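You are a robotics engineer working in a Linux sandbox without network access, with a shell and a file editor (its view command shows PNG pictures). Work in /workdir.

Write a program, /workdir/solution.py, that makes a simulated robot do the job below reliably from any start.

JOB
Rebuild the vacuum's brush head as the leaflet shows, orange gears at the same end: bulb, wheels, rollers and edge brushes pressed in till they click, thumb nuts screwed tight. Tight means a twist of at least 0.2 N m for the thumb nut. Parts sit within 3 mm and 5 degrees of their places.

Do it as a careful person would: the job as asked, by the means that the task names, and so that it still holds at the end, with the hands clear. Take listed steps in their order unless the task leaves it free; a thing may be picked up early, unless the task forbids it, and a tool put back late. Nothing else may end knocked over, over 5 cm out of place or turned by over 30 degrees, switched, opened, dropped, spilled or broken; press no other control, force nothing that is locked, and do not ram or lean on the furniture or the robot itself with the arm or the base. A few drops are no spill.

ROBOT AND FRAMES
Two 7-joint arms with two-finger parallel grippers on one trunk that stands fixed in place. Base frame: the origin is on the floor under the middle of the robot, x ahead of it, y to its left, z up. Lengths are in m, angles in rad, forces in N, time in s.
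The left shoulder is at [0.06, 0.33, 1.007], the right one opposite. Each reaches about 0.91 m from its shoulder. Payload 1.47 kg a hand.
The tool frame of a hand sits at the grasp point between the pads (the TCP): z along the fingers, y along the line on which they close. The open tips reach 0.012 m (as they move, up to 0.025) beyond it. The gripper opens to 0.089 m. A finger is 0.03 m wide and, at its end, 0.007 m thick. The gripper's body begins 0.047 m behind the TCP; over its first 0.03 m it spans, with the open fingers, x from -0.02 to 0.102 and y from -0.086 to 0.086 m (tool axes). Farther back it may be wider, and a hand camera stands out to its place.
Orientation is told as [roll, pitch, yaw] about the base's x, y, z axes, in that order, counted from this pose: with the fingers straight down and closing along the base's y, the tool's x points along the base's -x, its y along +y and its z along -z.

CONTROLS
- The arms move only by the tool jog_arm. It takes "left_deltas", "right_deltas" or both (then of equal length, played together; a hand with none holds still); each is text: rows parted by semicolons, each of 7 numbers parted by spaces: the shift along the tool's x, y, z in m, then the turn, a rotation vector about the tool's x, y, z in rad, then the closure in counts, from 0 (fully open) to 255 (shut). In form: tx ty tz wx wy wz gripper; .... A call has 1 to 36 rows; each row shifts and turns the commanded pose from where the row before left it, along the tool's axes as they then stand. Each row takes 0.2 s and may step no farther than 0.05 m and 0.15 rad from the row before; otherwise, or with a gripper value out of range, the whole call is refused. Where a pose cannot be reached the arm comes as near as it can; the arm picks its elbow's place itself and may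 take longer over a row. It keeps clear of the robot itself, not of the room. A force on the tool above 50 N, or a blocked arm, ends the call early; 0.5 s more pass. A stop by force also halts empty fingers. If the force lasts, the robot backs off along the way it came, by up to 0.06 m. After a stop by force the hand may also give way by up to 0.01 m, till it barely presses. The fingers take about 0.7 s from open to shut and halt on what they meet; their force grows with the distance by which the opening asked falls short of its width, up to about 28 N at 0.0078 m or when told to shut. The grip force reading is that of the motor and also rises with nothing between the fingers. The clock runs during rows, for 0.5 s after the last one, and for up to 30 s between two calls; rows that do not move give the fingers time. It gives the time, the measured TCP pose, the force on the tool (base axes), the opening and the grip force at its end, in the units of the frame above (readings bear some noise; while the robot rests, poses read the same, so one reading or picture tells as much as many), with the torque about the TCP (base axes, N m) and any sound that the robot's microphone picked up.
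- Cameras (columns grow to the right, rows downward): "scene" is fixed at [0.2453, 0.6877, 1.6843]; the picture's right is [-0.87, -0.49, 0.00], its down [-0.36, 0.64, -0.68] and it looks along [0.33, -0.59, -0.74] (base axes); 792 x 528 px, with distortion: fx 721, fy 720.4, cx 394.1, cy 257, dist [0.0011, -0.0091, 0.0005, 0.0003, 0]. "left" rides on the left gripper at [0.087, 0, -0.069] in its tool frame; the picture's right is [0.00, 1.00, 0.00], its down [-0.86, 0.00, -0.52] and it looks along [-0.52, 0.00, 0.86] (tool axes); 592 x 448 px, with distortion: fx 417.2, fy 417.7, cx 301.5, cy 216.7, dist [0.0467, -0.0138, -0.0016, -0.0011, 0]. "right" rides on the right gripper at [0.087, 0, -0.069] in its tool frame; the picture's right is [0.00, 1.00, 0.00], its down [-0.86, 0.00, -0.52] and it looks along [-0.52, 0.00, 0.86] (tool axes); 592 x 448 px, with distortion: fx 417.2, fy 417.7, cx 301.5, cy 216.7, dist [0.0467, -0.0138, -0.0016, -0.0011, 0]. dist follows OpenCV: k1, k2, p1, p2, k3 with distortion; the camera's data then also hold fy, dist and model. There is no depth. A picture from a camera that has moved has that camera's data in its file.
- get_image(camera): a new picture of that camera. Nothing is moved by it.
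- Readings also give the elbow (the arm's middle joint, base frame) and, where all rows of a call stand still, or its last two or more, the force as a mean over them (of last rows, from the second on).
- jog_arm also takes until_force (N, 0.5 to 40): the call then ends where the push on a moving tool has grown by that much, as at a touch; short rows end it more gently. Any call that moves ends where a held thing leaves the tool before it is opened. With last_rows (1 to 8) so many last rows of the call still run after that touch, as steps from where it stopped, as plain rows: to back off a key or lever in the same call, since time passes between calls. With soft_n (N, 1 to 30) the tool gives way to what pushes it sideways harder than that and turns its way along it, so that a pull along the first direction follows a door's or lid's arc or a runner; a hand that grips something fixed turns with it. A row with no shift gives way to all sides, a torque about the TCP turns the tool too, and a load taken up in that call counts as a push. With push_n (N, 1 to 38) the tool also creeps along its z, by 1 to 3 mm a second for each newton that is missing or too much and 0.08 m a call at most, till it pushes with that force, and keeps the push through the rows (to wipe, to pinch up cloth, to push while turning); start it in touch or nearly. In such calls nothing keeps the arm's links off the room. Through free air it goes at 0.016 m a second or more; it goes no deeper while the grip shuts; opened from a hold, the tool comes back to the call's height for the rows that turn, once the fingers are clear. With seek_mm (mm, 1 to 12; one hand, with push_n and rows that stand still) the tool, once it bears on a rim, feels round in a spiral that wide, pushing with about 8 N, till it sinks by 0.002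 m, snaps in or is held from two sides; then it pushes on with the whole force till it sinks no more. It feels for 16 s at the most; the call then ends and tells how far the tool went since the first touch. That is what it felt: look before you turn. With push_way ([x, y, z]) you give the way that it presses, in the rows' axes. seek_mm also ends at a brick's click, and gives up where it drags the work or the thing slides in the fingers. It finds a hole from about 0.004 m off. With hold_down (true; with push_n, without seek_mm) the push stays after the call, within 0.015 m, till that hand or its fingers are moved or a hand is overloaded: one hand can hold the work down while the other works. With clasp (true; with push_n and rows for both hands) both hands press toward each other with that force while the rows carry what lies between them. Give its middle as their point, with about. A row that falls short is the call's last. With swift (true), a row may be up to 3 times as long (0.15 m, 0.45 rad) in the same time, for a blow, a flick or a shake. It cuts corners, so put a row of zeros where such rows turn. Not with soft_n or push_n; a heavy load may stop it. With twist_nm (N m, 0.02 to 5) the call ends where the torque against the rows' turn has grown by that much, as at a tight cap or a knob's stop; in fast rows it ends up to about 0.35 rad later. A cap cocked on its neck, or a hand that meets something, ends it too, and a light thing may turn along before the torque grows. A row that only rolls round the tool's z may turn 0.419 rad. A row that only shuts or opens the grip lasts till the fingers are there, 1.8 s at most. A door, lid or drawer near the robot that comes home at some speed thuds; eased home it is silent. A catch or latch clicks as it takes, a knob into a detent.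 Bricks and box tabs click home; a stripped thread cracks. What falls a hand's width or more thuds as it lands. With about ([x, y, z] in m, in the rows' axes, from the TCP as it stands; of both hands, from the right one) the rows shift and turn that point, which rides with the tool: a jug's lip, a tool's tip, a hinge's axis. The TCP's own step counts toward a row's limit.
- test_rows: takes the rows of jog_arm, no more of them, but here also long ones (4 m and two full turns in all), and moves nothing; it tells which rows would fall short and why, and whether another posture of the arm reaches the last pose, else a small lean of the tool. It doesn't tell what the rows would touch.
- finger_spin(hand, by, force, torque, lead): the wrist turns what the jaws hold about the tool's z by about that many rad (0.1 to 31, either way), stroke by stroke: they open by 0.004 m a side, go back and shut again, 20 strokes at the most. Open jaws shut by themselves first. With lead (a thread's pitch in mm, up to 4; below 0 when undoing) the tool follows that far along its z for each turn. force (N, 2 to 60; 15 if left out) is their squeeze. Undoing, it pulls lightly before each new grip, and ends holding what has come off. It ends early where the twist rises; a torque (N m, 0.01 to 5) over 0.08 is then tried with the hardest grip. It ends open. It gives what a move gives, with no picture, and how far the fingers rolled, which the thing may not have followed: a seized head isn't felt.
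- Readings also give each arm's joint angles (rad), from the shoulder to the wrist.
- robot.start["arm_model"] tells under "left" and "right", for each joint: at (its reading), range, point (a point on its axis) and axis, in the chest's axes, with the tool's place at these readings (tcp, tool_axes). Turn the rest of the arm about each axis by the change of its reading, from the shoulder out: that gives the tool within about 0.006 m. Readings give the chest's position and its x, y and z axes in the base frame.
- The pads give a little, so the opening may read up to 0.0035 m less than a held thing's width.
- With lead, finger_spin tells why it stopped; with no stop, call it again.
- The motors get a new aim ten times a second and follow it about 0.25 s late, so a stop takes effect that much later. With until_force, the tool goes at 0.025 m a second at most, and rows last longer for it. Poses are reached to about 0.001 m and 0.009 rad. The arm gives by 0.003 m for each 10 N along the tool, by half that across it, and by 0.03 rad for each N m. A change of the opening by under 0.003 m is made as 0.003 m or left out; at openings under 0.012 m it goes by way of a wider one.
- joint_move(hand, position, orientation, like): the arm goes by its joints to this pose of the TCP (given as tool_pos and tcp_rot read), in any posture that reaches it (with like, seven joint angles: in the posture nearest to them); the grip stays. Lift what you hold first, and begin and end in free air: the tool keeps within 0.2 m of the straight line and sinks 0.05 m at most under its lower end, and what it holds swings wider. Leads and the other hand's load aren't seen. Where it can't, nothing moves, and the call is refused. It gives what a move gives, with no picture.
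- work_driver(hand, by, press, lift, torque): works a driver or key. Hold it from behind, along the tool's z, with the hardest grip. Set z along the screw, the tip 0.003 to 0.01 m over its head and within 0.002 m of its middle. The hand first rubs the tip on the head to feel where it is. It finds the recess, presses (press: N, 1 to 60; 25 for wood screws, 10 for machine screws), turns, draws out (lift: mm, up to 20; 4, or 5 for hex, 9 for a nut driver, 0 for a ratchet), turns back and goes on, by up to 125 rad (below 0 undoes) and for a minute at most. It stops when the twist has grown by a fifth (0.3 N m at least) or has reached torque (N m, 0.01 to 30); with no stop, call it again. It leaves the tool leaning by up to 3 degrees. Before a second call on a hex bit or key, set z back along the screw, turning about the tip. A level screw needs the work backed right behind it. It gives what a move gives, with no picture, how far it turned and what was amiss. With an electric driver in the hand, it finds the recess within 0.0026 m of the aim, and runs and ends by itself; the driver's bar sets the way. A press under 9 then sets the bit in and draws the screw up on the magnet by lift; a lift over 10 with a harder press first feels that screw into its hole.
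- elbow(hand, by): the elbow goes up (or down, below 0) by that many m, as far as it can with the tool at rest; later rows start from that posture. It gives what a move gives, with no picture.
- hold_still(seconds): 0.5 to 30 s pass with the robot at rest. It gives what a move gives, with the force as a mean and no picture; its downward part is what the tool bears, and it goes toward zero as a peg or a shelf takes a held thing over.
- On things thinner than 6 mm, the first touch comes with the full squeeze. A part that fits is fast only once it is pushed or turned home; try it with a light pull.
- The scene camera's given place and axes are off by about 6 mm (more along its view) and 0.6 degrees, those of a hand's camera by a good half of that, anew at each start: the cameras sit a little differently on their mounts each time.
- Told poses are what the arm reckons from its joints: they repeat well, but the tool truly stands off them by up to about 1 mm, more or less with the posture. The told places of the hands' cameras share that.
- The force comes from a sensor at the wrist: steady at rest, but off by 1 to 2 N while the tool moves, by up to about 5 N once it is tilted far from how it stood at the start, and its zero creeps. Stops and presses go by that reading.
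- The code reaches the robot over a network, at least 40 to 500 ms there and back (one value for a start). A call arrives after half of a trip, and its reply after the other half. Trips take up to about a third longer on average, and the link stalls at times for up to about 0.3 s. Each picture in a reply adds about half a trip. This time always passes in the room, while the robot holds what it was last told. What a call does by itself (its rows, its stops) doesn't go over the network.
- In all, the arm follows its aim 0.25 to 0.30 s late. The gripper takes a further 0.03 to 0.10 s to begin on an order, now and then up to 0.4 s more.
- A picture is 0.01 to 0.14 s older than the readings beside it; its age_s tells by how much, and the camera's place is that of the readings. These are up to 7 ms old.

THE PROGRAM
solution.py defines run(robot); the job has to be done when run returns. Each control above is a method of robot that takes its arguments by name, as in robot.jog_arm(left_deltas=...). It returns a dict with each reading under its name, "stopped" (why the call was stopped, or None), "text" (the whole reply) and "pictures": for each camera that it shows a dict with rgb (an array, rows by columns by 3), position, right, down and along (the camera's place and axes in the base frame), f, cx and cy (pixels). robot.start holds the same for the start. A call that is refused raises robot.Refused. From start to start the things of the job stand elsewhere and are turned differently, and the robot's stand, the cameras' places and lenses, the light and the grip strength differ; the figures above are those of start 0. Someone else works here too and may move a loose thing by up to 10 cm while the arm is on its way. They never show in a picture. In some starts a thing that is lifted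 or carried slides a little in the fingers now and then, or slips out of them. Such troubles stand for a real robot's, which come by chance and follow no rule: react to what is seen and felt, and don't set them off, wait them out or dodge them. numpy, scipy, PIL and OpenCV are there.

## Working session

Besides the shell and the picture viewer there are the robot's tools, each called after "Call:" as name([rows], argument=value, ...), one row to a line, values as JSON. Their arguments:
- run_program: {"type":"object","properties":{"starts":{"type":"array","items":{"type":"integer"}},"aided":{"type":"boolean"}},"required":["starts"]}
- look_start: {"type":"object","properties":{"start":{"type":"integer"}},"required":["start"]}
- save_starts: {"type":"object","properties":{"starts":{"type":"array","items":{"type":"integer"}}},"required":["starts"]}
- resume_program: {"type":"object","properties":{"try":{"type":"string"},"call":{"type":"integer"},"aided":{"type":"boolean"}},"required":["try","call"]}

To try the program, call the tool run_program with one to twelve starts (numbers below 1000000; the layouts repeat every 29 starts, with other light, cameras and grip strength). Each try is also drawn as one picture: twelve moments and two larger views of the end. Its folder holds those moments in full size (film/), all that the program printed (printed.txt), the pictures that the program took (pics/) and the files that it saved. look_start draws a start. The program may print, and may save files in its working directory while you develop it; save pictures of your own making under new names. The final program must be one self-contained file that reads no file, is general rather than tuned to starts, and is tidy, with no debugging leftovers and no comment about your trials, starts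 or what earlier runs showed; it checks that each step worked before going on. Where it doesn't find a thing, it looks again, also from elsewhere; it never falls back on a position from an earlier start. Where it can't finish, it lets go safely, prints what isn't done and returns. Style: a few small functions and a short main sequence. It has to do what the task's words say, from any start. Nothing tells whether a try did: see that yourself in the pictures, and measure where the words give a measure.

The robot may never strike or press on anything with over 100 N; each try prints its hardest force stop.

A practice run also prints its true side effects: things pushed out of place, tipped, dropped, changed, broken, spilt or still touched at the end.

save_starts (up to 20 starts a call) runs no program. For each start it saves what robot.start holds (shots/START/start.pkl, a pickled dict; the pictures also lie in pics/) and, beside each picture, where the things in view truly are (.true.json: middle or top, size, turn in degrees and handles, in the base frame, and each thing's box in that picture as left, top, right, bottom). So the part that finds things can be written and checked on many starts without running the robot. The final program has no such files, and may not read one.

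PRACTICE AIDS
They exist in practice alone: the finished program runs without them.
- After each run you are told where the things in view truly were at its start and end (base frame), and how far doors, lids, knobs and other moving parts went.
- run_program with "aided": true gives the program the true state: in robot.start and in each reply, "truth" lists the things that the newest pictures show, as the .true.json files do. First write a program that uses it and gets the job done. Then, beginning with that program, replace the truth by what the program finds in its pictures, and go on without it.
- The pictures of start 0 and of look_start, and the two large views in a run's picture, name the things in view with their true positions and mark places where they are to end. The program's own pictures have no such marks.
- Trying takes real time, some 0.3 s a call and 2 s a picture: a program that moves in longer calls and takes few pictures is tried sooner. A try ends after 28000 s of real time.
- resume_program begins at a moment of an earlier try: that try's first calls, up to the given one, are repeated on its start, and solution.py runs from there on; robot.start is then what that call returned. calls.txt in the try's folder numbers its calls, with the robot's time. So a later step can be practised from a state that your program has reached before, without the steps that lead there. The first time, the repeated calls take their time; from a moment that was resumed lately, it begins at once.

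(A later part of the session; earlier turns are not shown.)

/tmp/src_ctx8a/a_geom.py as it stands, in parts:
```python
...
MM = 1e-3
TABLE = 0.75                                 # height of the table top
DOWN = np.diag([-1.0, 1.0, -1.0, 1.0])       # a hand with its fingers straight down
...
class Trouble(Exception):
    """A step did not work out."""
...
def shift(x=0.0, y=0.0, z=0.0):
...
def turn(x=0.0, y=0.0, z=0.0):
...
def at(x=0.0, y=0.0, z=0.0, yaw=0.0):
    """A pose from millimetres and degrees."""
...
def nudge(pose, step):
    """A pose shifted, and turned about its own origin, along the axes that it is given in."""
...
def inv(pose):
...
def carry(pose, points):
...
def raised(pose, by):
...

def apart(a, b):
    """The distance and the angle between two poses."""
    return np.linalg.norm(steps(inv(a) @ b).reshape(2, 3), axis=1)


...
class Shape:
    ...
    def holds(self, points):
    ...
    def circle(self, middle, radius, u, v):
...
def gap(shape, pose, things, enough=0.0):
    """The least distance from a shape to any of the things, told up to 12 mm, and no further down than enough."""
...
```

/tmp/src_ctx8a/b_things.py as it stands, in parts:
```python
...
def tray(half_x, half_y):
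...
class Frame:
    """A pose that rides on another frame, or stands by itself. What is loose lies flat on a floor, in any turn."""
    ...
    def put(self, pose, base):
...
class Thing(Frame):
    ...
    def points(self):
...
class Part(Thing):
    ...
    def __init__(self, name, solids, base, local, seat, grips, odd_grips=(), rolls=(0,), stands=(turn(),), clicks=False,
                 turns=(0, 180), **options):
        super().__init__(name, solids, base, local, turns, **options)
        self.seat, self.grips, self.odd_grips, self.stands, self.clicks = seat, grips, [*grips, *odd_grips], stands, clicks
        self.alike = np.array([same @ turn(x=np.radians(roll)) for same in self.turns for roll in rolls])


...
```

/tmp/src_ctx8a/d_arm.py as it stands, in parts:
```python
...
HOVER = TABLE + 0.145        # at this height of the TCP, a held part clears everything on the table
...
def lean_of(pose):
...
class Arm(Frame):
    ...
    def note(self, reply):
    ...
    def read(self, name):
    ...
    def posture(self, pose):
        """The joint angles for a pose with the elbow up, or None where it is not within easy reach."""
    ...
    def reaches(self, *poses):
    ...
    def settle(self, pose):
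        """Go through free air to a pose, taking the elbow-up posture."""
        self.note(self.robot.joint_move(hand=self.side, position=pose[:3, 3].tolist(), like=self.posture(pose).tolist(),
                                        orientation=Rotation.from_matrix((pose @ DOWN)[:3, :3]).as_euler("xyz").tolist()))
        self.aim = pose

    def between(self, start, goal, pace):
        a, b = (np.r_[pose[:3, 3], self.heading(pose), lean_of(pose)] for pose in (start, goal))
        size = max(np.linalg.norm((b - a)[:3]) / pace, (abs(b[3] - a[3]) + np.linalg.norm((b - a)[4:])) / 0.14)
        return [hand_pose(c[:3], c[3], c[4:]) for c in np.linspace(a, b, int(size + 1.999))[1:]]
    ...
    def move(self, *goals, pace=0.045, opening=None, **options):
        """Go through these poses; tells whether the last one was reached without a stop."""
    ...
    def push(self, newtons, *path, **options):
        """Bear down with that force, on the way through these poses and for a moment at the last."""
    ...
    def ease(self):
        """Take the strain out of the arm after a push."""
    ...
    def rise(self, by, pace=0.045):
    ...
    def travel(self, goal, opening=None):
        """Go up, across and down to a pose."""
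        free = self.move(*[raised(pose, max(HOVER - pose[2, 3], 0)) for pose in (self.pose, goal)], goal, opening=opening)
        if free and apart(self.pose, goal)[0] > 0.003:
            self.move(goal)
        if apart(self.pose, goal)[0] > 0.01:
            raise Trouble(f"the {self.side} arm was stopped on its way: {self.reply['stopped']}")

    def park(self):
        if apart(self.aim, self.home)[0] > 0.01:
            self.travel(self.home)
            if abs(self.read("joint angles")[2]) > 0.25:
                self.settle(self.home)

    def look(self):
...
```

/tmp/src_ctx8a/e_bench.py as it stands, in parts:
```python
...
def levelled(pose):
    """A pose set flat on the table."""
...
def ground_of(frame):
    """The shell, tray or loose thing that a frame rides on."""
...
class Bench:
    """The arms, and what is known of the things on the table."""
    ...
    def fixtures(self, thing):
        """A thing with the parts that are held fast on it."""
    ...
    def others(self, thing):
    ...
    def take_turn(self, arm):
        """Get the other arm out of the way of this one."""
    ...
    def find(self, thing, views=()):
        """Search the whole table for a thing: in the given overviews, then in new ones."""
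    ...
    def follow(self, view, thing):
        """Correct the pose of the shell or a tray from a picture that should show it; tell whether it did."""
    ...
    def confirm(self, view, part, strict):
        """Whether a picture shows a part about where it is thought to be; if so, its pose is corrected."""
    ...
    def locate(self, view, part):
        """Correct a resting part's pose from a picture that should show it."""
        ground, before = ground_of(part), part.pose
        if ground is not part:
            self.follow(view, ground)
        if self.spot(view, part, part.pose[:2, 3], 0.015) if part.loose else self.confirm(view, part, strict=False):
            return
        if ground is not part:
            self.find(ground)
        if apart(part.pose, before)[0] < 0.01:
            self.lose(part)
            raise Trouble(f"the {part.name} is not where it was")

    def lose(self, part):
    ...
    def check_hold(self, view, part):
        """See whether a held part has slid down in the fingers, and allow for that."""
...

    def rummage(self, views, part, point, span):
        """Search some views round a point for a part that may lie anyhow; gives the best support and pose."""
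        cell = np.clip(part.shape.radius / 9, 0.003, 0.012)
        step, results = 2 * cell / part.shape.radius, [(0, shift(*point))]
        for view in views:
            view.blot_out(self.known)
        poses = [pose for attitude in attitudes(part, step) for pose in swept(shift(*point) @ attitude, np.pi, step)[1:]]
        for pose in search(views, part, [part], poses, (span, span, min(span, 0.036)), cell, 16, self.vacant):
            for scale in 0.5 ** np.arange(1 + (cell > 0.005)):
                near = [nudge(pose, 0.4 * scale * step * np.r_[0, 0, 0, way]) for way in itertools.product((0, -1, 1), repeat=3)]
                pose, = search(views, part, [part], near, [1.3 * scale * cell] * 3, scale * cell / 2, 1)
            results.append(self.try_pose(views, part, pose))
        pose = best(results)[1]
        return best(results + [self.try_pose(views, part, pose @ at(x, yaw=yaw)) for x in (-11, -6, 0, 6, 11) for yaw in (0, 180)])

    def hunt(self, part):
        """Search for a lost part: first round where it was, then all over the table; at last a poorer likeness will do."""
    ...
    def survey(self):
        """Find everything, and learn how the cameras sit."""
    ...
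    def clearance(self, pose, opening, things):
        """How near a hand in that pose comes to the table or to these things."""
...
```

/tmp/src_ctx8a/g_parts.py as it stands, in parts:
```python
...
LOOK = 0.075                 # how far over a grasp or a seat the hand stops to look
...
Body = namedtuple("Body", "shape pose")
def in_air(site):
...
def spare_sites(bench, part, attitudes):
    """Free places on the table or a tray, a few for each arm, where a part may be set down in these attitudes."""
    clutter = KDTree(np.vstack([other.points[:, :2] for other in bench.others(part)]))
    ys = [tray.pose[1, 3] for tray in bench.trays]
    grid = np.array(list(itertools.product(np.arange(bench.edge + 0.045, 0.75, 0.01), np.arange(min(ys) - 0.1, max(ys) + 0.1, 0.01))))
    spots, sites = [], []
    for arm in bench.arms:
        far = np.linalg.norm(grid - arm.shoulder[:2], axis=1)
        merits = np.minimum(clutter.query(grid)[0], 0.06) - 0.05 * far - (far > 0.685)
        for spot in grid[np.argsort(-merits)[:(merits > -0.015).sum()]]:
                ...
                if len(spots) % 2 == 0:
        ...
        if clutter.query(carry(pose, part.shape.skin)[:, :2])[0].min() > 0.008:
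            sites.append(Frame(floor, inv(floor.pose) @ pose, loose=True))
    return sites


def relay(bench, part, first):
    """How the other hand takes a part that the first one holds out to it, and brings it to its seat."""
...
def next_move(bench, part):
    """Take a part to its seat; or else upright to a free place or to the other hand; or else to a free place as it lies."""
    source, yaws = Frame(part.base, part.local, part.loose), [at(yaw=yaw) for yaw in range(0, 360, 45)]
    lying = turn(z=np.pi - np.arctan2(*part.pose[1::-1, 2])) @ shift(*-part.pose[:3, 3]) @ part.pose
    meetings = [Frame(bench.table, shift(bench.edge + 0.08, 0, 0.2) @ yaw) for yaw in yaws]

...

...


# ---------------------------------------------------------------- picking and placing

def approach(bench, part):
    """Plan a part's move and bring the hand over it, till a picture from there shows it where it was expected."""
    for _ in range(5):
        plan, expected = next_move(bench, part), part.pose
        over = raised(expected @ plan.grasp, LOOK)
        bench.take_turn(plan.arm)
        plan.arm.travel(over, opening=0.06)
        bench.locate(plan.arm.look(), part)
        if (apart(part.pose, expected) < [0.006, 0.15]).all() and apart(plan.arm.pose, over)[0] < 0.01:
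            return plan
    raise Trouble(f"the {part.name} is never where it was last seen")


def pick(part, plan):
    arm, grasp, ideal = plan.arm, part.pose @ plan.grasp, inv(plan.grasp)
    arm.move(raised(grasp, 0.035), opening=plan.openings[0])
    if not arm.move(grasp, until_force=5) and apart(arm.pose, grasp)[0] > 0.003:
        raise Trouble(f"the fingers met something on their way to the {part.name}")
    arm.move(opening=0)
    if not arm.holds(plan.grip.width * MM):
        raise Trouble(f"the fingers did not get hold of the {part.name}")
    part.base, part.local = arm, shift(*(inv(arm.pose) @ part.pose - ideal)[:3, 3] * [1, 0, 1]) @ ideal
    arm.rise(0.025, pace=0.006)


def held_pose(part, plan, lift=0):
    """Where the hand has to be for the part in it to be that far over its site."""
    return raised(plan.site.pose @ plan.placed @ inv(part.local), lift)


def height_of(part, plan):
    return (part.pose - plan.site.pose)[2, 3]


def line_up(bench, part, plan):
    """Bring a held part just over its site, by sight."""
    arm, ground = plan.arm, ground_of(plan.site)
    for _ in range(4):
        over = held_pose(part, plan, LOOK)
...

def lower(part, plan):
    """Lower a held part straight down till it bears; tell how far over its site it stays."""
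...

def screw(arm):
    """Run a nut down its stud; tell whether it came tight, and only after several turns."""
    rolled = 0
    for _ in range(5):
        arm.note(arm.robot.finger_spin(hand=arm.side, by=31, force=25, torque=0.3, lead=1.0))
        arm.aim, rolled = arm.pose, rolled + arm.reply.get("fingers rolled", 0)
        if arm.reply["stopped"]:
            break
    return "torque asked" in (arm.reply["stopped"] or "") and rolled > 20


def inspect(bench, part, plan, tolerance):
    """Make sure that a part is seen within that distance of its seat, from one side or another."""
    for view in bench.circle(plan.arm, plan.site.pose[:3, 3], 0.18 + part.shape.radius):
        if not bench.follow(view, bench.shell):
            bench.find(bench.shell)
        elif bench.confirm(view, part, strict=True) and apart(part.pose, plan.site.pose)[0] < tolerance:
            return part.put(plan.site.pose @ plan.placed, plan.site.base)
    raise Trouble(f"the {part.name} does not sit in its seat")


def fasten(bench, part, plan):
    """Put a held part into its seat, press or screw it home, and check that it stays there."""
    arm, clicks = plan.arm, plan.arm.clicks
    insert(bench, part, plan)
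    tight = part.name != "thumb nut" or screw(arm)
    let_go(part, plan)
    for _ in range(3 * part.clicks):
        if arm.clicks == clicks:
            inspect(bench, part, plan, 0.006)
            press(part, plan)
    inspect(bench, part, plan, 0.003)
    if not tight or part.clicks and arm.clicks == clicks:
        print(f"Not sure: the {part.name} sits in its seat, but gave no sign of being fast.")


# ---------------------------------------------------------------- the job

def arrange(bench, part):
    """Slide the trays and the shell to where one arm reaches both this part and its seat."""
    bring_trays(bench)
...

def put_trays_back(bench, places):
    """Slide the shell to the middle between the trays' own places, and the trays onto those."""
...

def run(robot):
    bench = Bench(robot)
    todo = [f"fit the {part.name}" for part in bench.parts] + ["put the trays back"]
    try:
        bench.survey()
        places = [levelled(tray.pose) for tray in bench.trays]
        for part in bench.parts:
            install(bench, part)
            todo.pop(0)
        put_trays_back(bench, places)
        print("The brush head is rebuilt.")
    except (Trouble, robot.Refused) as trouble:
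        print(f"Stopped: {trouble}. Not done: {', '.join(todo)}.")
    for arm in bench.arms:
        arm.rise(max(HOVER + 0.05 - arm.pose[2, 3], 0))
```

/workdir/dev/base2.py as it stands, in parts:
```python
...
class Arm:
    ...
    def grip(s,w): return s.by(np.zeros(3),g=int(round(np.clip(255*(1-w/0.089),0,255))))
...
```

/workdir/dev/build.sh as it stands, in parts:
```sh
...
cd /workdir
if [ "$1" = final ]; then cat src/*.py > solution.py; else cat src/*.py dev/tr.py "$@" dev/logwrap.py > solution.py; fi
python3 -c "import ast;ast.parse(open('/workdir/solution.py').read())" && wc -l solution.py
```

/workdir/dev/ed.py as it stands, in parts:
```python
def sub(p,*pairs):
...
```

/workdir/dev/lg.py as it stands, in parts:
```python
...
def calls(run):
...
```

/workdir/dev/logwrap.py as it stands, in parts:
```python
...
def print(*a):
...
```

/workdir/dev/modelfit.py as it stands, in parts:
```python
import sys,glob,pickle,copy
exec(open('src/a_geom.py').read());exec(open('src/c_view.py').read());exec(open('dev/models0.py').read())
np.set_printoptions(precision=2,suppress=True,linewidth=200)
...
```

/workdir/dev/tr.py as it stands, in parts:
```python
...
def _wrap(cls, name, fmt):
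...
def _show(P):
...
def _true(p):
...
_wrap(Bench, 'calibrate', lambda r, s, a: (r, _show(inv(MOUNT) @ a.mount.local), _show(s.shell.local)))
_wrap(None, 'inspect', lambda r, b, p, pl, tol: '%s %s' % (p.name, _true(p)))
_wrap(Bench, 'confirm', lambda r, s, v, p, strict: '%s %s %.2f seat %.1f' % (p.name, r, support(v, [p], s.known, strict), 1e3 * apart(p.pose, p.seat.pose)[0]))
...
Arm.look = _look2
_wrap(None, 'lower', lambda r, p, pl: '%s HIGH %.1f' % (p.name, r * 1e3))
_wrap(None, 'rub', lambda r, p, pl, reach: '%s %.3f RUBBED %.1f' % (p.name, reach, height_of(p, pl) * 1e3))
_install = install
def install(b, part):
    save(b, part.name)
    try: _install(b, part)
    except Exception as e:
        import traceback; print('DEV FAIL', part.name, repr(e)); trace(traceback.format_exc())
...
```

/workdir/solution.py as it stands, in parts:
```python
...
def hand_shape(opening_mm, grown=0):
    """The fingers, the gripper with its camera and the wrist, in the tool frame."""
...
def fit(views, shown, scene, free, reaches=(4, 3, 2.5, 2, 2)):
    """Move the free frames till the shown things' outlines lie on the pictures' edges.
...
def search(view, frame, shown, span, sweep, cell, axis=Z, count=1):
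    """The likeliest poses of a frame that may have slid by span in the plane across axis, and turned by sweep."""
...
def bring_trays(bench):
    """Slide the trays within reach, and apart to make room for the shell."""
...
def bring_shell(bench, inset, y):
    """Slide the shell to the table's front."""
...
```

```bash
cd /workdir; for s in 0 1 2 4; do grep -B6 -A6 finge runs/013_start$s/trace.txt | cut -c1-330 | head -34; echo; done | head -90
```

```text
  #362 t628 jog_a R  [640.3, -120.3, 90.0] [-0.2, 0.6, -49.4] F [-0.3, 0.1, -0.6] T [-0.03, -0.07, -0.01] w26.1 f28   
  #363 t629 jog_a R  [639.7, -118.9, 91.0] [0.4, 0.5, -49.4] F [-0.3, -0.1, -0.8] T [0.0, -0.06, -0.01] w26.1 f28   
  #364 t630 jog_a R  [639.3, -120.6, 89.0] [-0.1, 0.6, -49.4] F [-0.4, 0.1, -1.0] T [-0.03, -0.09, -0.01] w26.1 f28   
  #365 t632 jog_a R {'until_force': 5} [639.9, -119.7, 84.7] [-0.1, 0.6, -49.4] F [-0.3, 0.0, -0.8] T [-0.03, -0.07, -0.01] w26.1 f28  row 5 (right hand): FORCE; the commanded pose now lies on the row's li 
    lower_into thumb nut HIGH 10.9
--- state 365 nut on stud
  #366 t696 finge R {'by': 31, 'force': 25, 'torque': 0.3, 'lead': 1.0} [639.1, -119.7, 82.5] [-0.2, -0.3, 20.0] F [-0.3, 0.0, -1.1] T [-0.02, -0.07, -0.01] w38.9 f0 q3 -0.48  [('fingers rolled', 20.769), ('strokes', 7)]
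: [[1.0, 0.0, 0.0], [0.0, 1.0, 0.0], [0.0, 0.0, 1.0]]
fingers rolled: 20.769
strokes: 7
  #367 t758 finge R {'by': 31, 'force': 25, 'torque': 0.3, 'lead': 1.0} [639.4, -119.9, 80.4] [0.1, -0.2, 19.6] F [-0.4, -0.1, -1.0] T [-0.01, -0.08, -0.01] w38.3 f0 q3 -0.46  [('fingers rolled', 15.708), ('strokes', 6)]
: [[1.0, 0.0, 0.0], [0.0, 1.0, 0.0], [0.0, 0.0, 1.0]]
fingers rolled: 15.708
strokes: 6
  #368 t802 finge R {'by': 31, 'force': 25, 'torque': 0.3, 'lead': 1.0} [638.7, -120.2, 79.8] [0.2, -0.1, 136.1] F [0.0, -0.3, -0.8] T [0.02, -0.03, 0.0] w39.3 f0  the twist at the wrist rose to the torque asked for [('fingers rolled', 5.393), ('strokes', 5)]
: [[1.0, 0.0, 0.0], [0.0, 1.0, 0.0], [0.0, 0.0, 1.0]]
fingers rolled: 5.393
strokes: 5
stopped: the twist at the wrist rose to the torque asked for
  #369 t803 jog_a R  [638.7, -120.2, 79.8] [0.2, -0.1, 136.1] F [0.1, -0.3, -0.9] T [0.03, -0.01, -0.01] w41.9 f0   
  #370 t805 jog_a R  [638.8, -120.2, 103.9] [0.2, -0.1, 136.1] F [-0.1, -0.3, -1.3] T [0.03, -0.04, 0.0] w41.9 f0   
  #371 t810 jog_a R  [638.8, -120.2, 150.3] [0.1, -0.2, -49.5] F [-0.3, -0.4, -1.0] T [0.04, -0.06, -0.01] w60.1 f0 q3 0.46  
  #372 pic right  real 3008

  #375 t811 jog_a R  [639.8, -128.2, 88.4] [0.1, 1.2, -48.0] F [-0.5, -0.7, -0.1] T [0.11, -0.07, 0.01] w24.8 f28 q3 0.56  [('stops so far', '3, the hardest at 52 N')]
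  #376 t812 jog_a R  [638.5, -127.9, 88.3] [0.1, 1.2, -47.5] F [-0.5, -0.4, 0.2] T [0.06, -0.07, 0.0] w24.8 f28 q3 0.56  [('stops so far', '3, the hardest at 52 N')]
  #377 t813 jog_a R  [640.3, -127.4, 88.3] [-0.5, 1.5, -48.0] F [-0.4, -0.4, -0.2] T [0.07, -0.05, 0.0] w24.8 f28 q3 0.56  [('stops so far', '3, the hardest at 52 N')]
  #378 t815 jog_a R {'until_force': 5} [640.1, -127.4, 86.7] [-0.4, 1.5, -48.0] F [-0.6, -0.6, 0.4] T [0.06, -0.07, 0.01] w24.8 f28 q3 0.56 row 4 (right hand): FORCE; the commanded pose now lies on the row's li [('stops so far', '3, the hardest at 52 N')]
    lower_into thumb nut HIGH 14.3
--- state 378 nut on stud
  #379 t847 finge R {'by': 31, 'force': 25, 'torque': 0.3, 'lead': 1.0} [639.5, -128.2, 87.0] [-1.1, -0.9, -157.8] F [-0.6, -0.5, 0.2] T [0.06, -0.06, 0.0] w0.0 f23  the grip shut on nothing [('stops so far', '3, the hardest at 52 N'), ('fingers rolled', 8.203), ('strokes', 3)]
: [[1.0, 0.0, 0.0], [0.0, 1.0, 0.0], [0.0, 0.0, 1.0]]
stops so far: 3, the hardest at 52 N
fingers rolled: 8.203
strokes: 3
stopped: the grip shut on nothing
  #380 t849 jog_a R  [639.3, -128.6, 87.0] [-1.1, -0.9, -157.8] F [-0.5, -0.3, 0.3] T [0.03, -0.07, 0.0] w41.8 f0   [('stops so far', '3, the hardest at 52 N')]
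  #381 t851 jog_a R  [639.3, -128.7, 110.4] [-1.2, -0.8, -157.8] F [-0.4, -0.8, -0.2] T [0.11, -0.05, 0.0] w41.8 f0   [('stops so far', '3, the hardest at 52 N')]
  #382 t855 jog_a R  [638.5, -127.6, 148.8] [0.0, 0.1, -47.8] F [-0.5, -0.6, -0.2] T [0.09, -0.06, 0.0] w60.1 f0 q3 0.51  [('stops so far', '3, the hardest at 52 N')]
  #383 pic right  real 2912

  #362 t666 jog_a R  [640.9, -122.1, 91.6] [0.1, 0.1, -49.3] F [-0.2, 0.0, 0.2] T [-0.01, -0.02, -0.03] w25.2 f28   
  #363 t667 jog_a R  [640.9, -122.1, 91.9] [0.1, 0.1, -49.3] F [-0.3, 0.0, 0.2] T [-0.01, -0.03, -0.03] w25.2 f28   
  #364 t668 jog_a R  [641.4, -121.7, 90.9] [0.1, 0.1, -49.3] F [0.1, -0.1, 0.5] T [0.0, 0.02, -0.03] w25.2 f28   
  #365 t670 jog_a R {'until_force': 5} [641.0, -121.4, 85.8] [0.0, 0.2, -49.3] F [-0.5, 0.0, 0.1] T [-0.01, 0.0, -0.02] w25.2 f28  row 5 (right hand): FORCE; the commanded pose now lies on the row's li 
    lower_into thumb nut HIGH 10.9
--- state 365 nut on stud
  #366 t735 finge R {'by': 31, 'force': 25, 'torque': 0.3, 'lead': 1.0} [641.2, -120.8, 82.6] [0.0, -0.9, 20.1] F [-0.5, 0.1, 0.2] T [-0.02, -0.06, -0.04] w38.0 f0 q3 -0.48  [('fingers rolled', 20.769), ('strokes', 7)]
: [[1.0, 0.0, 0.0], [0.0, 1.0, 0.0], [0.0, 0.0, 1.0]]
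fingers rolled: 20.769
strokes: 7
  #367 t797 finge R {'by': 31, 'force': 25, 'torque': 0.3, 'lead': 1.0} [640.4, -121.1, 80.5] [-0.8, -0.9, 19.8] F [-0.6, -0.3, 0.2] T [0.04, -0.07, -0.02] w38.0 f0 q3 -0.47  [('fingers rolled', 15.708), ('strokes', 6)]
: [[1.0, 0.0, 0.0], [0.0, 1.0, 0.0], [0.0, 0.0, 1.0]]
fingers rolled: 15.708
strokes: 6
  #368 t841 finge R {'by': 31, 'force': 25, 'torque': 0.3, 'lead': 1.0} [640.2, -120.5, 79.5] [0.4, 1.4, -170.0] F [-0.7, -0.2, 0.4] T [0.03, -0.08, -0.03] w38.0 f0  the twist at the wrist rose to the torque asked for [('fingers rolled', 6.336), ('strokes', 5)]
: [[1.0, 0.0, 0.0], [0.0, 1.0, 0.0], [0.0, 0.0, 1.0]]
fingers rolled: 6.336
strokes: 5
stopped: the twist at the wrist rose to the torque asked for
  #369 t842 jog_a R  [640.2, -120.5, 79.5] [0.4, 1.4, -170.0] F [-0.8, -0.1, 0.3] T [0.01, -0.1, -0.03] w42.0 f0   
  #370 t844 jog_a R  [639.9, -120.4, 103.9] [0.4, 1.4, -170.0] F [-0.6, -0.2, 0.3] T [0.03, -0.08, -0.03] w42.0 f0   
  #371 t848 jog_a R  [640.5, -121.4, 149.7] [0.1, -0.1, -49.4] F [-0.7, -0.3, 0.4] T [0.05, -0.1, -0.03] w60.0 f0 q3 0.47  
  #372 pic right  real 3048

  #379 t713 jog_a R  [687.2, -129.9, 89.8] [-0.4, 0.7, -49.1] F [-0.1, -1.1, -0.9] T [0.17, -0.01, 0.0] w25.7 f28   [('stops so far', 1)]
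  #380 t714 jog_a R  [688.1, -130.7, 89.6] [-0.4, 0.7, -49.6] F [0.0, -1.1, -1.1] T [0.17, 0.01, -0.01] w25.7 f28   [('stops so far', 1)]
  #381 t715 jog_a R  [688.0, -130.5, 90.7] [-0.4, 0.7, -49.6] F [-0.1, -1.1, -1.1] T [0.16, 0.0, 0.0] w25.7 f28   [('stops so far', 1)]
  #382 t717 jog_a R {'until_force': 5} [688.8, -130.5, 86.6] [-0.4, 0.7, -49.6] F [-0.1, -1.1, -0.8] T [0.15, 0.01, 0.0] w25.7 f28  row 6 (right hand): FORCE; the commanded pose now lies on the row's li [('stops so far', 1)]
    lower_into thumb nut HIGH 12.3
--- state 382 nut on stud
  #383 t739 finge R {'by': 31, 'force': 25, 'torque': 0.3, 'lead': 1.0} [688.8, -130.5, 86.7] [-0.2, -0.7, -159.9] F [0.0, -1.1, -1.0] T [0.17, 0.0, 0.0] w0.0 f23  the grip shut on nothing [('stops so far', 1), ('fingers rolled', 5.061), ('strokes', 2)]
: [[1.0, 0.0, 0.0], [0.0, 1.0, 0.0], [0.0, 0.0, 1.0]]
stops so far: 1
fingers rolled: 5.061
strokes: 2
stopped: the grip shut on nothing
  #384 t740 jog_a R  [688.8, -130.5, 86.7] [-0.2, -0.7, -159.9] F [0.0, -1.2, -1.0] T [0.19, 0.01, -0.01] w42.1 f0   [('stops so far', 1)]
  #385 t742 jog_a R  [688.2, -130.9, 110.9] [-0.2, -0.6, -159.9] F [0.1, -1.1, -0.8] T [0.17, 0.02, -0.01] w42.1 f0   [('stops so far', 1)]
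  #386 t745 jog_a R  [686.9, -130.5, 151.0] [0.2, 0.0, -49.4] F [0.3, -1.2, -1.0] T [0.17, 0.05, 0.0] w60.1 f0   [('stops so far', 1)]
  #387 pic right  real 2580
```

```bash
cd /workdir; cat > /tmp/n1.py <<'E'
exec(open('/workdir/dev/off.py').read())
for s,lo,hi in (0,352,366),(1,362,380),(2,352,366),(4,368,384):
    C=calls(f'/workdir/runs/013_start{s}/log.pkl')
    for n in range(lo,hi):
        r=C[n][2]
        if C[n][0]=='get_image':
            T=r.get('truth') or []
            sh=[t for t in T if 'shell' in t['name'] or 'housing' in t['name']];nu=[t for t in T if 'nut' in t['name']];pl=[t for t in T if 'plate' in t['name']]
            out=[]
            for t in sh:
                P=shift(*t['centre'][:2],TABLE)@turn(z=np.radians(t['yaw']));out.append(('stud',np.round(carry(P,[[.05,.073,0],[-.05,.073,0]])[:,:2]*1e3,1).tolist(),t['yaw']))
            print(s,n,out,[(np.round(np.array(t['centre'])*1e3-[0,0,750],1).tolist(),t['tilt']) for t in nu+pl])
E
python3 /tmp/n1.py; grep -n "nut" runs/013_start4/trace.txt | cut -c1-200 | head -20; sed -n '/#37[0-9]/p' runs/013_start4/trace.txt | cut -c1-200
```

```text
0 357 [('stud', [[639.0, -120.0], [639.0, -20.0]], -90.0)] [([639.0, -119.0, 127.0], 0), ([566.0, -70.0, 53.0], 0)]
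0 359 [('stud', [[639.0, -120.0], [639.0, -20.0]], -90.0)] [([639.0, -120.0, 73.0], 0), ([566.0, -70.0, 53.0], 0)]
1 370 [('stud', [[634.9, -116.7], [633.1, -16.7]], -89.0)] [([526.0, -349.0, 10.0], 0), ([564.0, -67.0, 68.0], 9)]
1 372 [('stud', [[634.9, -116.7], [633.1, -16.7]], -89.0)] [([526.0, -349.0, 10.0], 0), ([564.0, -67.0, 68.0], 9)]
2 352 [('stud', [[640.0, -121.0], [640.0, -21.0]], -90.0)] [([536.0, -349.0, 10.0], 0), ([568.0, -72.0, 53.0], 0)]
2 359 [('stud', [[640.0, -121.0], [640.0, -21.0]], -90.0)] [([641.0, -121.0, 129.0], 0), ([568.0, -72.0, 53.0], 0)]
2 361 [('stud', [[640.0, -121.0], [640.0, -21.0]], -90.0)] [([641.0, -122.0, 75.0], 0), ([568.0, -72.0, 53.0], 0)]
4 375 [('stud', [[686.0, -122.0], [686.0, -22.0]], -90.0)] [([687.0, -130.0, 128.0], 0), ([616.0, -72.0, 68.0], 9)]
4 377 [('stud', [[686.0, -122.0], [686.0, -22.0]], -90.0)] [([687.0, -130.0, 73.0], 0), ([616.0, -72.0, 68.0], 9)]
88:    match thumb nut span 0.250 -> 0.83 [-28.4, -124.3, 10.0, -0.0, -0.0, 0.0]
89:    match thumb nut span 0.250 -> 0.79 [31.7, -124.7, 10.0, -0.0, -0.0, -0.0]
557:--- state 363 thumb nut
558:    plan_move === thumb nut right (0, 26, -3.5, (0, 0, 0)) grasp [0.0, 0.0, 21.0, -0.0, -0.0, -100.0] open (0.042, 0.042)
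562:    match thumb nut span 0.015 -> 0.85 [-29.1, -124.7, 10.0, 0.0, -0.0, -0.0]
563:    check thumb nut 0.85 local [-29.1, -124.7, 10.0, 0.0, -0.0, -0.0] true thumb nut [-1.0, 1.0, -0.1] yaw -90.0 tilt 0
574:    in_hand thumb nut 0.63 local [0.2, 0.1, 20.8, 0.2, -0.5, -100.0] true thumb nut [-0.0, -0.6, -0.1] yaw 52.0 tilt 0
579:    in_hand thumb nut 0.59 local [0.4, 0.1, 20.7, 0.2, -1.0, -100.0] true thumb nut [-0.3, -0.3, -0.1] yaw 52.0 tilt 0
587:    lower_into thumb nut HIGH 12.3
588:--- state 382 nut on stud
600:    check thumb nut 0.02 local [50.2, 72.8, 53.0, 0.1, -0.0, 140.0] true brush motor [-51.4, -7.1, -27.3] yaw -94.0 tilt 2
  #370 t671 jog_a R  [555.7, -397.2, 31.1] [0.0, 0.2, 170.1] F [-0.1, -1.1, -1.0] T [0.17, -0.01, 0.0] w42.1 f0   [('stops so far', 1)]
  #371 t672 jog_a R  [556.2, -398.9, 31.1] [-0.1, -0.1, 169.7] F [-0.1, -1.1, -0.7] T [0.17, -0.01, 0.01] w42.1 f0   [('stops so far', 1)]
  #372 t673 jog_a R  [556.1, -398.6, 31.2] [-0.1, 0.0, 169.8] F [-0.1, -1.0, -0.5] T [0.15, 0.0, 0.0] w25.7 f28   [('stops so far', 1)]
  #373 t675 jog_a R  [555.6, -398.4, 56.3] [-0.1, 0.0, 169.8] F [-0.3, -1.2, -1.2] T [0.18, -0.03, 0.0] w25.7 f28   [('stops so far', 1)]
  #374 t680 jog_a R  [687.1, -129.6, 148.9] [0.0, 0.1, -49.5] F [0.0, -1.3, -1.5] T [0.21, 0.0, -0.01] w25.7 f27   [('stops so far', 1)]
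  #375 pic right  real 2263
  #376 t697 jog_a R  [687.5, -130.1, 93.8] [-0.2, 0.2, -49.6] F [0.0, -0.9, -0.8] T [0.14, 0.0, 0.0] w25.7 f28   [('stops so far', 1)]
  #377 pic right  real 2341
  #378 t712 jog_a R  [687.2, -129.8, 89.8] [-0.4, 0.7, -49.1] F [0.1, -1.2, -0.9] T [0.19, 0.02, 0.0] w25.7 f28   [('stops so far', 1)]
  #379 t713 jog_a R  [687.2, -129.9, 89.8] [-0.4, 0.7, -49.1] F [-0.1, -1.1, -0.9] T [0.17, -0.01, 0.0] w25.7 f28   [('stops so far', 1)]
```

```bash
cd /workdir; cat > /tmp/e1.py <<'E'
import sys; sys.path.insert(0,'/workdir/dev')
from ed import *
sub('src/a_geom.py',('''def apart(a, b):''','''def backed(hand, by):
    return hand @ shift(z=-by)


def attitude_of(pose):
    return shift(*-pose[:3, 3]) @ pose


def apart(a, b):'''))
sub('src/d_arm.py',
('''        self.note(self.robot.joint_move(hand=self.side, position=pose[:3, 3].tolist(), like=self.posture(pose).tolist(),
                                        orientation=Rotation.from_matrix((pose @ DOWN)[:3, :3]).as_euler("xyz").tolist()))
        self.aim = pose
''','''        try:
            self.note(self.robot.joint_move(hand=self.side, position=pose[:3, 3].tolist(), like=self.posture(pose).tolist(),
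                                            orientation=Rotation.from_matrix((pose @ DOWN)[:3, :3]).as_euler("xyz").tolist()))
            self.aim = self.pose if self.reply["stopped"] else pose
        except self.robot.Refused:
            self.move(pose)
'''),
('''        """Go up, across and down to a pose."""
        free = self.move(*[raised(pose, max(HOVER - pose[2, 3], 0)) for pose in (self.pose, goal)], goal, opening=opening)
''','''        """Go up, across and down to a pose; gently, if something is held."""
        path = [raised(pose, max(HOVER - pose[2, 3], 0)) for pose in (self.pose, goal)]
        free = self.move(*path, goal, opening=opening, pace=0.03 if self.closure == 255 else 0.045)
'''),
('''        if apart(self.aim, self.home)[0] > 0.01:
            self.travel(self.home)
            if abs(self.read("joint angles")[2]) > 0.25:
                self.settle(self.home)
''','''        """Go aside; what is held stays over the table."""
        home = shift(x=0.18 * (self.closure == 255)) @ self.home
        if apart(self.aim, home)[0] > 0.01:
            if self.pose[2, 2] < -0.4:
                self.travel(home)
            if abs(self.read("joint angles")[2]) > 0.25 or self.pose[2, 2] > -0.9:
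                self.settle(home)
'''))
sub('src/e_bench.py',
('''        if apart(part.pose, before)[0] < 0.01:
            self.lose(part)
''','''        if apart(part.pose, before)[0] < 0.01:
            self.lose(part)
'''),
('''    def rummage(self, views, part, point, span):''','''    def close_in(self, views, part, pose, cell):
        """The likeliest pose of a part within a cell or so of this one, in place and in turn."""
        near = [nudge(pose, 0.8 * cell / part.shape.radius * np.r_[0, 0, 0, way]) for way in itertools.product((0, -1, 1), repeat=3)]
        return search(views, part, [part], near, [1.3 * cell] * 3, cell / 2, 1)[0]

    def rummage(self, views, part, point, span):'''),
('''                near = [nudge(pose, 0.4 * scale * step * np.r_[0, 0, 0, way]) for way in itertools.product((0, -1, 1), repeat=3)]
                pose, = search(views, part, [part], near, [1.3 * scale * cell] * 3, scale * cell / 2, 1)
''','''                pose = self.close_in(views, part, pose, scale * cell)
'''))
sub('src/g_parts.py',
('sites.append(Frame(floor, inv(floor.pose) @ pose, loose=True))','sites.append(Frame(floor, inv(floor.pose) @ pose, loose=attitude[2, 2] > 0.9))'),
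('shift(*-part.pose[:3, 3]) @ part.pose\n','attitude_of(part.pose)\n'))
between('src/g_parts.py','# ---------------------------------------------------------------- picking and placing','def lower(part','''# ---------------------------------------------------------------- picking and placing

def vantage(grasp):
    return raised(backed(grasp, LOOK - 0.025), 0.025)


def approach(bench, part):
    """Plan a part's move and bring the hand over it, till a picture from there shows it where it was expected."""
    for _ in range(5):
        plan, expected = next_move(bench, part), part.pose
        bench.take_turn(plan.arm)
        plan.arm.travel(vantage(expected @ plan.grasp), opening=0.06)
        bench.locate(plan.arm.look(), part)
        if (apart(part.pose, expected) < [0.006, 0.15]).all() and apart(plan.arm.pose, vantage(expected @ plan.grasp))[0] < 0.01:
            return plan
    raise Trouble(f"the {part.name} is never where it was last seen")


def take_hold(part, plan):
    """Shut the fingers on a part; tell whether they have it."""
    arm, grasp, ideal = plan.arm, part.pose @ plan.grasp, inv(plan.grasp)
    arm.move(backed(grasp, 0.035), opening=plan.openings[0])
    if arm.move(grasp, until_force=5) or apart(arm.pose, grasp)[0] < 0.003:
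        arm.move(opening=0)
        if arm.holds(plan.grip.width * MM):
            part.plan, part.base, part.local = plan, arm, shift(*(inv(arm.pose) @ part.pose - ideal)[:3, 3] * [1, 0, 1]) @ ideal
            return True
        arm.move(opening=plan.openings[0])
    arm.move(backed(arm.pose, 0.035), pace=0.006)
    return False


def pick(bench, part):
    if not take_hold(part, approach(bench, part)):
        bench.lose(part)
        raise Trouble(f"the fingers did not get hold of the {part.name}")
    part.base.rise(0.025, pace=0.006)
    feel(part)


def feel(part):
    if not part.base.holds(part.plan.grip.width * MM):
        raise Trouble(f"the {part.name} slipped out of the fingers")


def held_pose(part, lift=0):
    """Where the hand has to be for the part in it to be that far over its site."""
    return raised(part.plan.site.pose @ part.plan.placed @ inv(part.local), lift)


def height_of(part):
    return (part.pose - part.plan.site.pose)[2, 3]


def hand_over(bench, part):
    """Hold a part out upright, for the other hand to take it from above."""
    first, giver = part.plan, part.base
    second = relay(bench, part, first)
    if not second:
        return lay_aside(bench, part)
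    bench.take_turn(giver)
    giver.rise(max(HOVER + 0.05 - giver.pose[2, 3], 0), pace=0.03)
    giver.settle(second.source.pose @ first.grasp)
    feel(part)
    second.arm.travel(vantage(part.pose @ second.grasp), opening=0.06)
    views = [giver.look(), second.arm.look()]
    feel(part)
    part.put(bench.close_in(views, part, bench.close_in(views, part, part.pose, 0.006), 0.003), giver)
    fit(views, [part], self_and_hand(part), {part: (2, 2, 2, 3, 3, 3)})
    if not take_hold(part, second):
        raise Trouble(f"the other hand did not get hold of the {part.name}")
    giver.move(opening=first.openings[1])
    giver.move(backed(giver.aim, 0.06), pace=0.01)


def self_and_hand(part):
    return [part, Body(hand_shape(round(part.plan.grip.width)), part.base.pose)]


def line_up(bench, part):
    """Bring a held part just over its site, by sight."""
    arm, site, ground = part.base, part.plan.site, ground_of(part.plan.site)

    def look():
        feel(part)
        view = arm.look()
        bench.check_hold(view, part)
        return view

    for _ in range(4):
        over = held_pose(part, LOOK)
        if not arm.reaches(over):
            raise Trouble(f"the place for the {part.name} is out of reach")
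        bench.take_turn(arm)
        arm.travel(over)
        view = look()
        if ground is not site and not bench.follow(view, ground):
            bench.find(ground)
        elif apart(over, held_pose(part, LOOK))[0] < 0.015:
            break
    entry = next(lift for lift in np.arange(0, 1, 0.002) if gap(part.shape, raised(site.pose, lift), bench.others(part), 0.003) > 0.003)
    arm.move(held_pose(part, entry + 0.004), until_force=6)
    if ground is not site:
        fit([look()], bench.fixtures(ground), bench.known, {ground: (1, 1, 0.3, 0.1, 0.1, 0.4)})
    arm.move(held_pose(part, entry), until_force=6)


''')
between('src/g_parts.py','def lower(part','def screw(arm','''def lower(part):
    """Lower a held part straight down till it bears; tell how far over its site it stays."""
    part.base.move(raised(part.base.aim, -height_of(part) - 0.005), pace=0.002, until_force=4)
    feel(part)
    return height_of(part)


def rub(part, reach):
    """Rub a held part lightly round on what it bears on, so that it drops into an opening nearby."""
    start, swing = part.base.pose, 0.7 * reach / max(part.shape.radius, 0.05)
    part.base.push(4, *[nudge(start, size * np.array([reach * np.cos(0.8 * k), reach * np.sin(0.8 * k), 0, 0, 0, swing * np.sin(0.5 * k)]))
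                        for k, size in enumerate(np.r_[np.linspace(0.4, 1, 23), 0])])
    part.base.ease()


def insert(bench, part):
    """Get a held part down onto its site, and tell whether it went; if not, lift it off again."""
    arm, clicks = part.base, part.base.clicks
    bottom = 0.0095 * (part.name == "thumb nut" and part.plan.site is part.seat)
    line_up(bench, part)
    for reach, tolerance in (0, 0.003), (0.002, 0.003), (0.003, 0.003), (0.004, 0.0045 if part.clicks else 0.003):
        if reach:
            rub(part, reach)
        if lower(part) < bottom + tolerance or arm.clicks > clicks:
            return True
    arm.rise(0.03, pace=0.005)
    return False


def let_go(part):
    plan = part.plan
    part.put(plan.site.pose @ plan.placed, plan.site.base)
    part.loose = plan.site.loose
    plan.arm.move(opening=plan.openings[1])
    plan.arm.move(backed(plan.arm.pose, 0.026), pace=0.005)


def set_down(bench, part):
    line_up(bench, part)
    lower(part)
    let_go(part)


def lay_aside(bench, part):
    """Set a held part down on a free place, to be found and taken anew."""
    arm, hold = part.base, inv(part.local)
    upright = turn(*-lean_of(arm.pose)) @ attitude_of(part.pose)
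    for site in spare_sites(bench, part, [at(yaw=yaw) @ upright for yaw in (0, 45, -45, 90, -90)]):
        if arm.reaches(site.pose @ hold, raised(site.pose @ hold, 0.11)) and bench.clearance(site.pose @ hold, 0.06, bench.others(part)) > 0:
            part.plan = part.plan._replace(site=site, placed=np.eye(4), openings=[part.plan.grip.width * MM + 0.016] * 2)
            set_down(bench, part)
            return bench.lose(part)


# ---------------------------------------------------------------- making parts fast

def press(part):
    """Press on a part with the shut fingers, harder and harder, till it clicks."""
    arm, clicks = part.plan.arm, part.plan.arm.clicks
    over = raised(part.pose @ part.plan.grasp, 0.026)
    arm.move(over, opening=0)
    arm.move(raised(over, -0.03), pace=0.003, until_force=4)
    for newtons in 15, 24, 32, 38, 42, 45, 47, 48, 48:
        if newtons <= 38:
            arm.push(newtons, shift(*(over - arm.pose)[:2, 3], 0) @ arm.pose, soft_n=1)
        else:
            arm.rise(min(np.linalg.norm(arm.read("wrist_force")) - newtons, 0) / 1800, pace=0.001)
        if arm.clicks > clicks:
            break
    arm.ease()
    arm.move(raised(over, 0.01), pace=0.01)


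''')
between('src/g_parts.py','def screw(arm','def put_trays_back','''def screw(arm):
    """Run a nut down its stud; tell whether it came tight. One that binds in the first turns is undone again."""
    rolled = 0
    for _ in range(5):
        arm.note(arm.robot.finger_spin(hand=arm.side, by=31, force=25, torque=0.3, lead=1.0))
        rolled += arm.reply.get("fingers rolled", 0)
        if arm.reply["stopped"]:
            break
    tight = "torque asked" in (arm.reply["stopped"] or "")
    if tight and rolled < 20:
        arm.note(arm.robot.finger_spin(hand=arm.side, by=-31, force=40, lead=-1.0))
    arm.aim = arm.pose
    return tight and rolled >= 20


def inspect(bench, part, tolerance):
    """Make sure that a part is seen within that distance of its seat, from one side or another."""
    seated = part.seat.local @ part.plan.placed

    def sits():
        return any((apart(part.pose @ same, part.seat.pose) < [tolerance, 0.2]).all() for same in part.alike)

    for view in bench.circle(part.plan.arm, part.seat.pose[:3, 3], 0.18 + part.shape.radius):
        if not bench.follow(view, bench.shell):
            bench.find(bench.shell)
        elif bench.confirm(view, part, strict=True) and sits():
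            break
    else:
        bench.lose(part)
        bench.hunt(part)
        if not sits():
            raise Trouble(f"the {part.name} does not sit in its seat")
    part.base, part.local = part.seat.base, seated


def fasten(bench, part):
    """Put a held part into its seat and press or screw it home; tell whether it is as fast as it should be."""
    arm, clicks, nut = part.base, part.base.clicks, part.name == "thumb nut"
    if not (insert(bench, part) or insert(bench, part)):
        lay_aside(bench, part)
        raise Trouble(f"the {part.name} would not go into its seat")
    tight = nut and screw(arm)
    let_go(part)
    for _ in range(3 * part.clicks):
        if arm.clicks == clicks:
            inspect(bench, part, 0.006)
            press(part)
    if tight or arm.clicks > clicks:
        return True
    inspect(bench, part, 0.003)
    return not (nut or part.clicks)


# ---------------------------------------------------------------- the job

def arrange(bench, part):
    """Slide the trays and the shell to where one arm reaches both this part and its seat, leaving room round a stray part."""
    inset, y = (0.095, 0.06) if part in bench.parts[:bench.parts.index(bench.plate)] else (0.083, -0.07)
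    if part.base is bench.table and part.pose[0, 3] < bench.edge + 0.24:
        low, high = part.points[:, 1].min() - 0.19, part.points[:, 1].max() + 0.19
        y = np.clip(min(y, low) if part.pose[1, 3] > bench.shell.pose[1, 3] else max(y, high), -0.07, 0.07)
    bring_trays(bench)
    bring_shell(bench, inset, y)


def regroup(bench, part):
    """After a mishap, note whether the part is still held, and lift the hands clear."""
    if part.base in bench.arms and not part.base.holds(part.plan.grip.width * MM):
        bench.lose(part)
    for arm in bench.arms:
        if arm.closure == 255 and part.base is not arm:
            arm.move(opening=min(arm.read("gripper_width") + 0.008, 0.089))
        if arm.pose[2, 3] < HOVER - 0.01:
            arm.rise(0.03, pace=0.006)
            arm.rise(max(HOVER - arm.pose[2, 3], 0))


def install(bench, part):
    """Take a part to its seat and tell whether it is fast there; after a mishap, go on from where things then are."""
    for _ in range(10):
        if part not in bench.known:
            bench.hunt(part)
        try:
            arrange(bench, part)
            if part.base not in bench.arms:
                pick(bench, part)
            if part.plan.site is part.seat:
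                return fasten(bench, part)
            (hand_over if in_air(part.plan.site) else set_down)(bench, part)
        except Trouble as trouble:
            print(f"Mishap: {trouble}.")
            regroup(bench, part)
    if part.base in bench.arms:
        lay_aside(bench, part)
    raise Trouble(f"the {part.name} could not be fitted")


''')
between('src/g_parts.py','def run(robot)',None,'''def run(robot):
    bench = Bench(robot)
    todo = {part: f"make the {part.name} fast in its seat" for part in bench.parts} | {bench.trays: "put the trays back"}
    try:
        bench.survey()
        places = [levelled(tray.pose) for tray in bench.trays]
        for part in bench.parts:
            if install(bench, part):
                del todo[part]
        put_trays_back(bench, places)
        del todo[bench.trays]
    except (Trouble, robot.Refused) as trouble:
        print(f"Stopped: {trouble}.")
    for arm in bench.arms:
        arm.rise(max(HOVER + 0.05 - arm.pose[2, 3], 0))
    print(f"Not done: {', '.join(todo.values())}." if todo else "The brush head is rebuilt.")
''')
sub('src/b_things.py',('''        self.alike = np''','''        self.plan = None                                    # how it was last taken up, and where to
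        self.alike = np'''))
sub('dev/tr.py',
("lambda r, b, p, pl, tol:","lambda r, b, p, tol:"),
("lambda r, p, pl: '%s HIGH","lambda r, p: '%s HIGH"),
("lambda r, p, pl, reach: '%s %.3f RUBBED %.1f' % (p.name, reach, height_of(p, pl) * 1e3))","lambda r, p, reach: '%s %.3f RUBBED %.1f' % (p.name, reach, height_of(p) * 1e3))"),
("    try: _install(b, part)\n","    try: return _install(b, part)\n"),
("_install = install\n","""_wrap(Bench, 'rummage', lambda r, s, v, p, pt, sp: '%s %d views span %.3f -> %.2f %s' % (p.name, len(v), sp, r[0], _show(r[1])))
_wrap(Bench, 'hunt', lambda r, s, p: '%s on %s %s %s' % (p.name, getattr(p.base, 'name', 'table'), _show(p.local), _true(p)))
_wrap(Bench, 'check_hold', lambda r, s, v, p: '%s slid %s' % (p.name, _show(p.local @ p.plan.grasp)[:3]))
_install = install
"""))
E
python3 /tmp/e1.py && dev/build.sh && python3 -m pyflakes solution.py 2>&1 | head
```

```text
1680 solution.py
python3.13: No module named pyflakes
```

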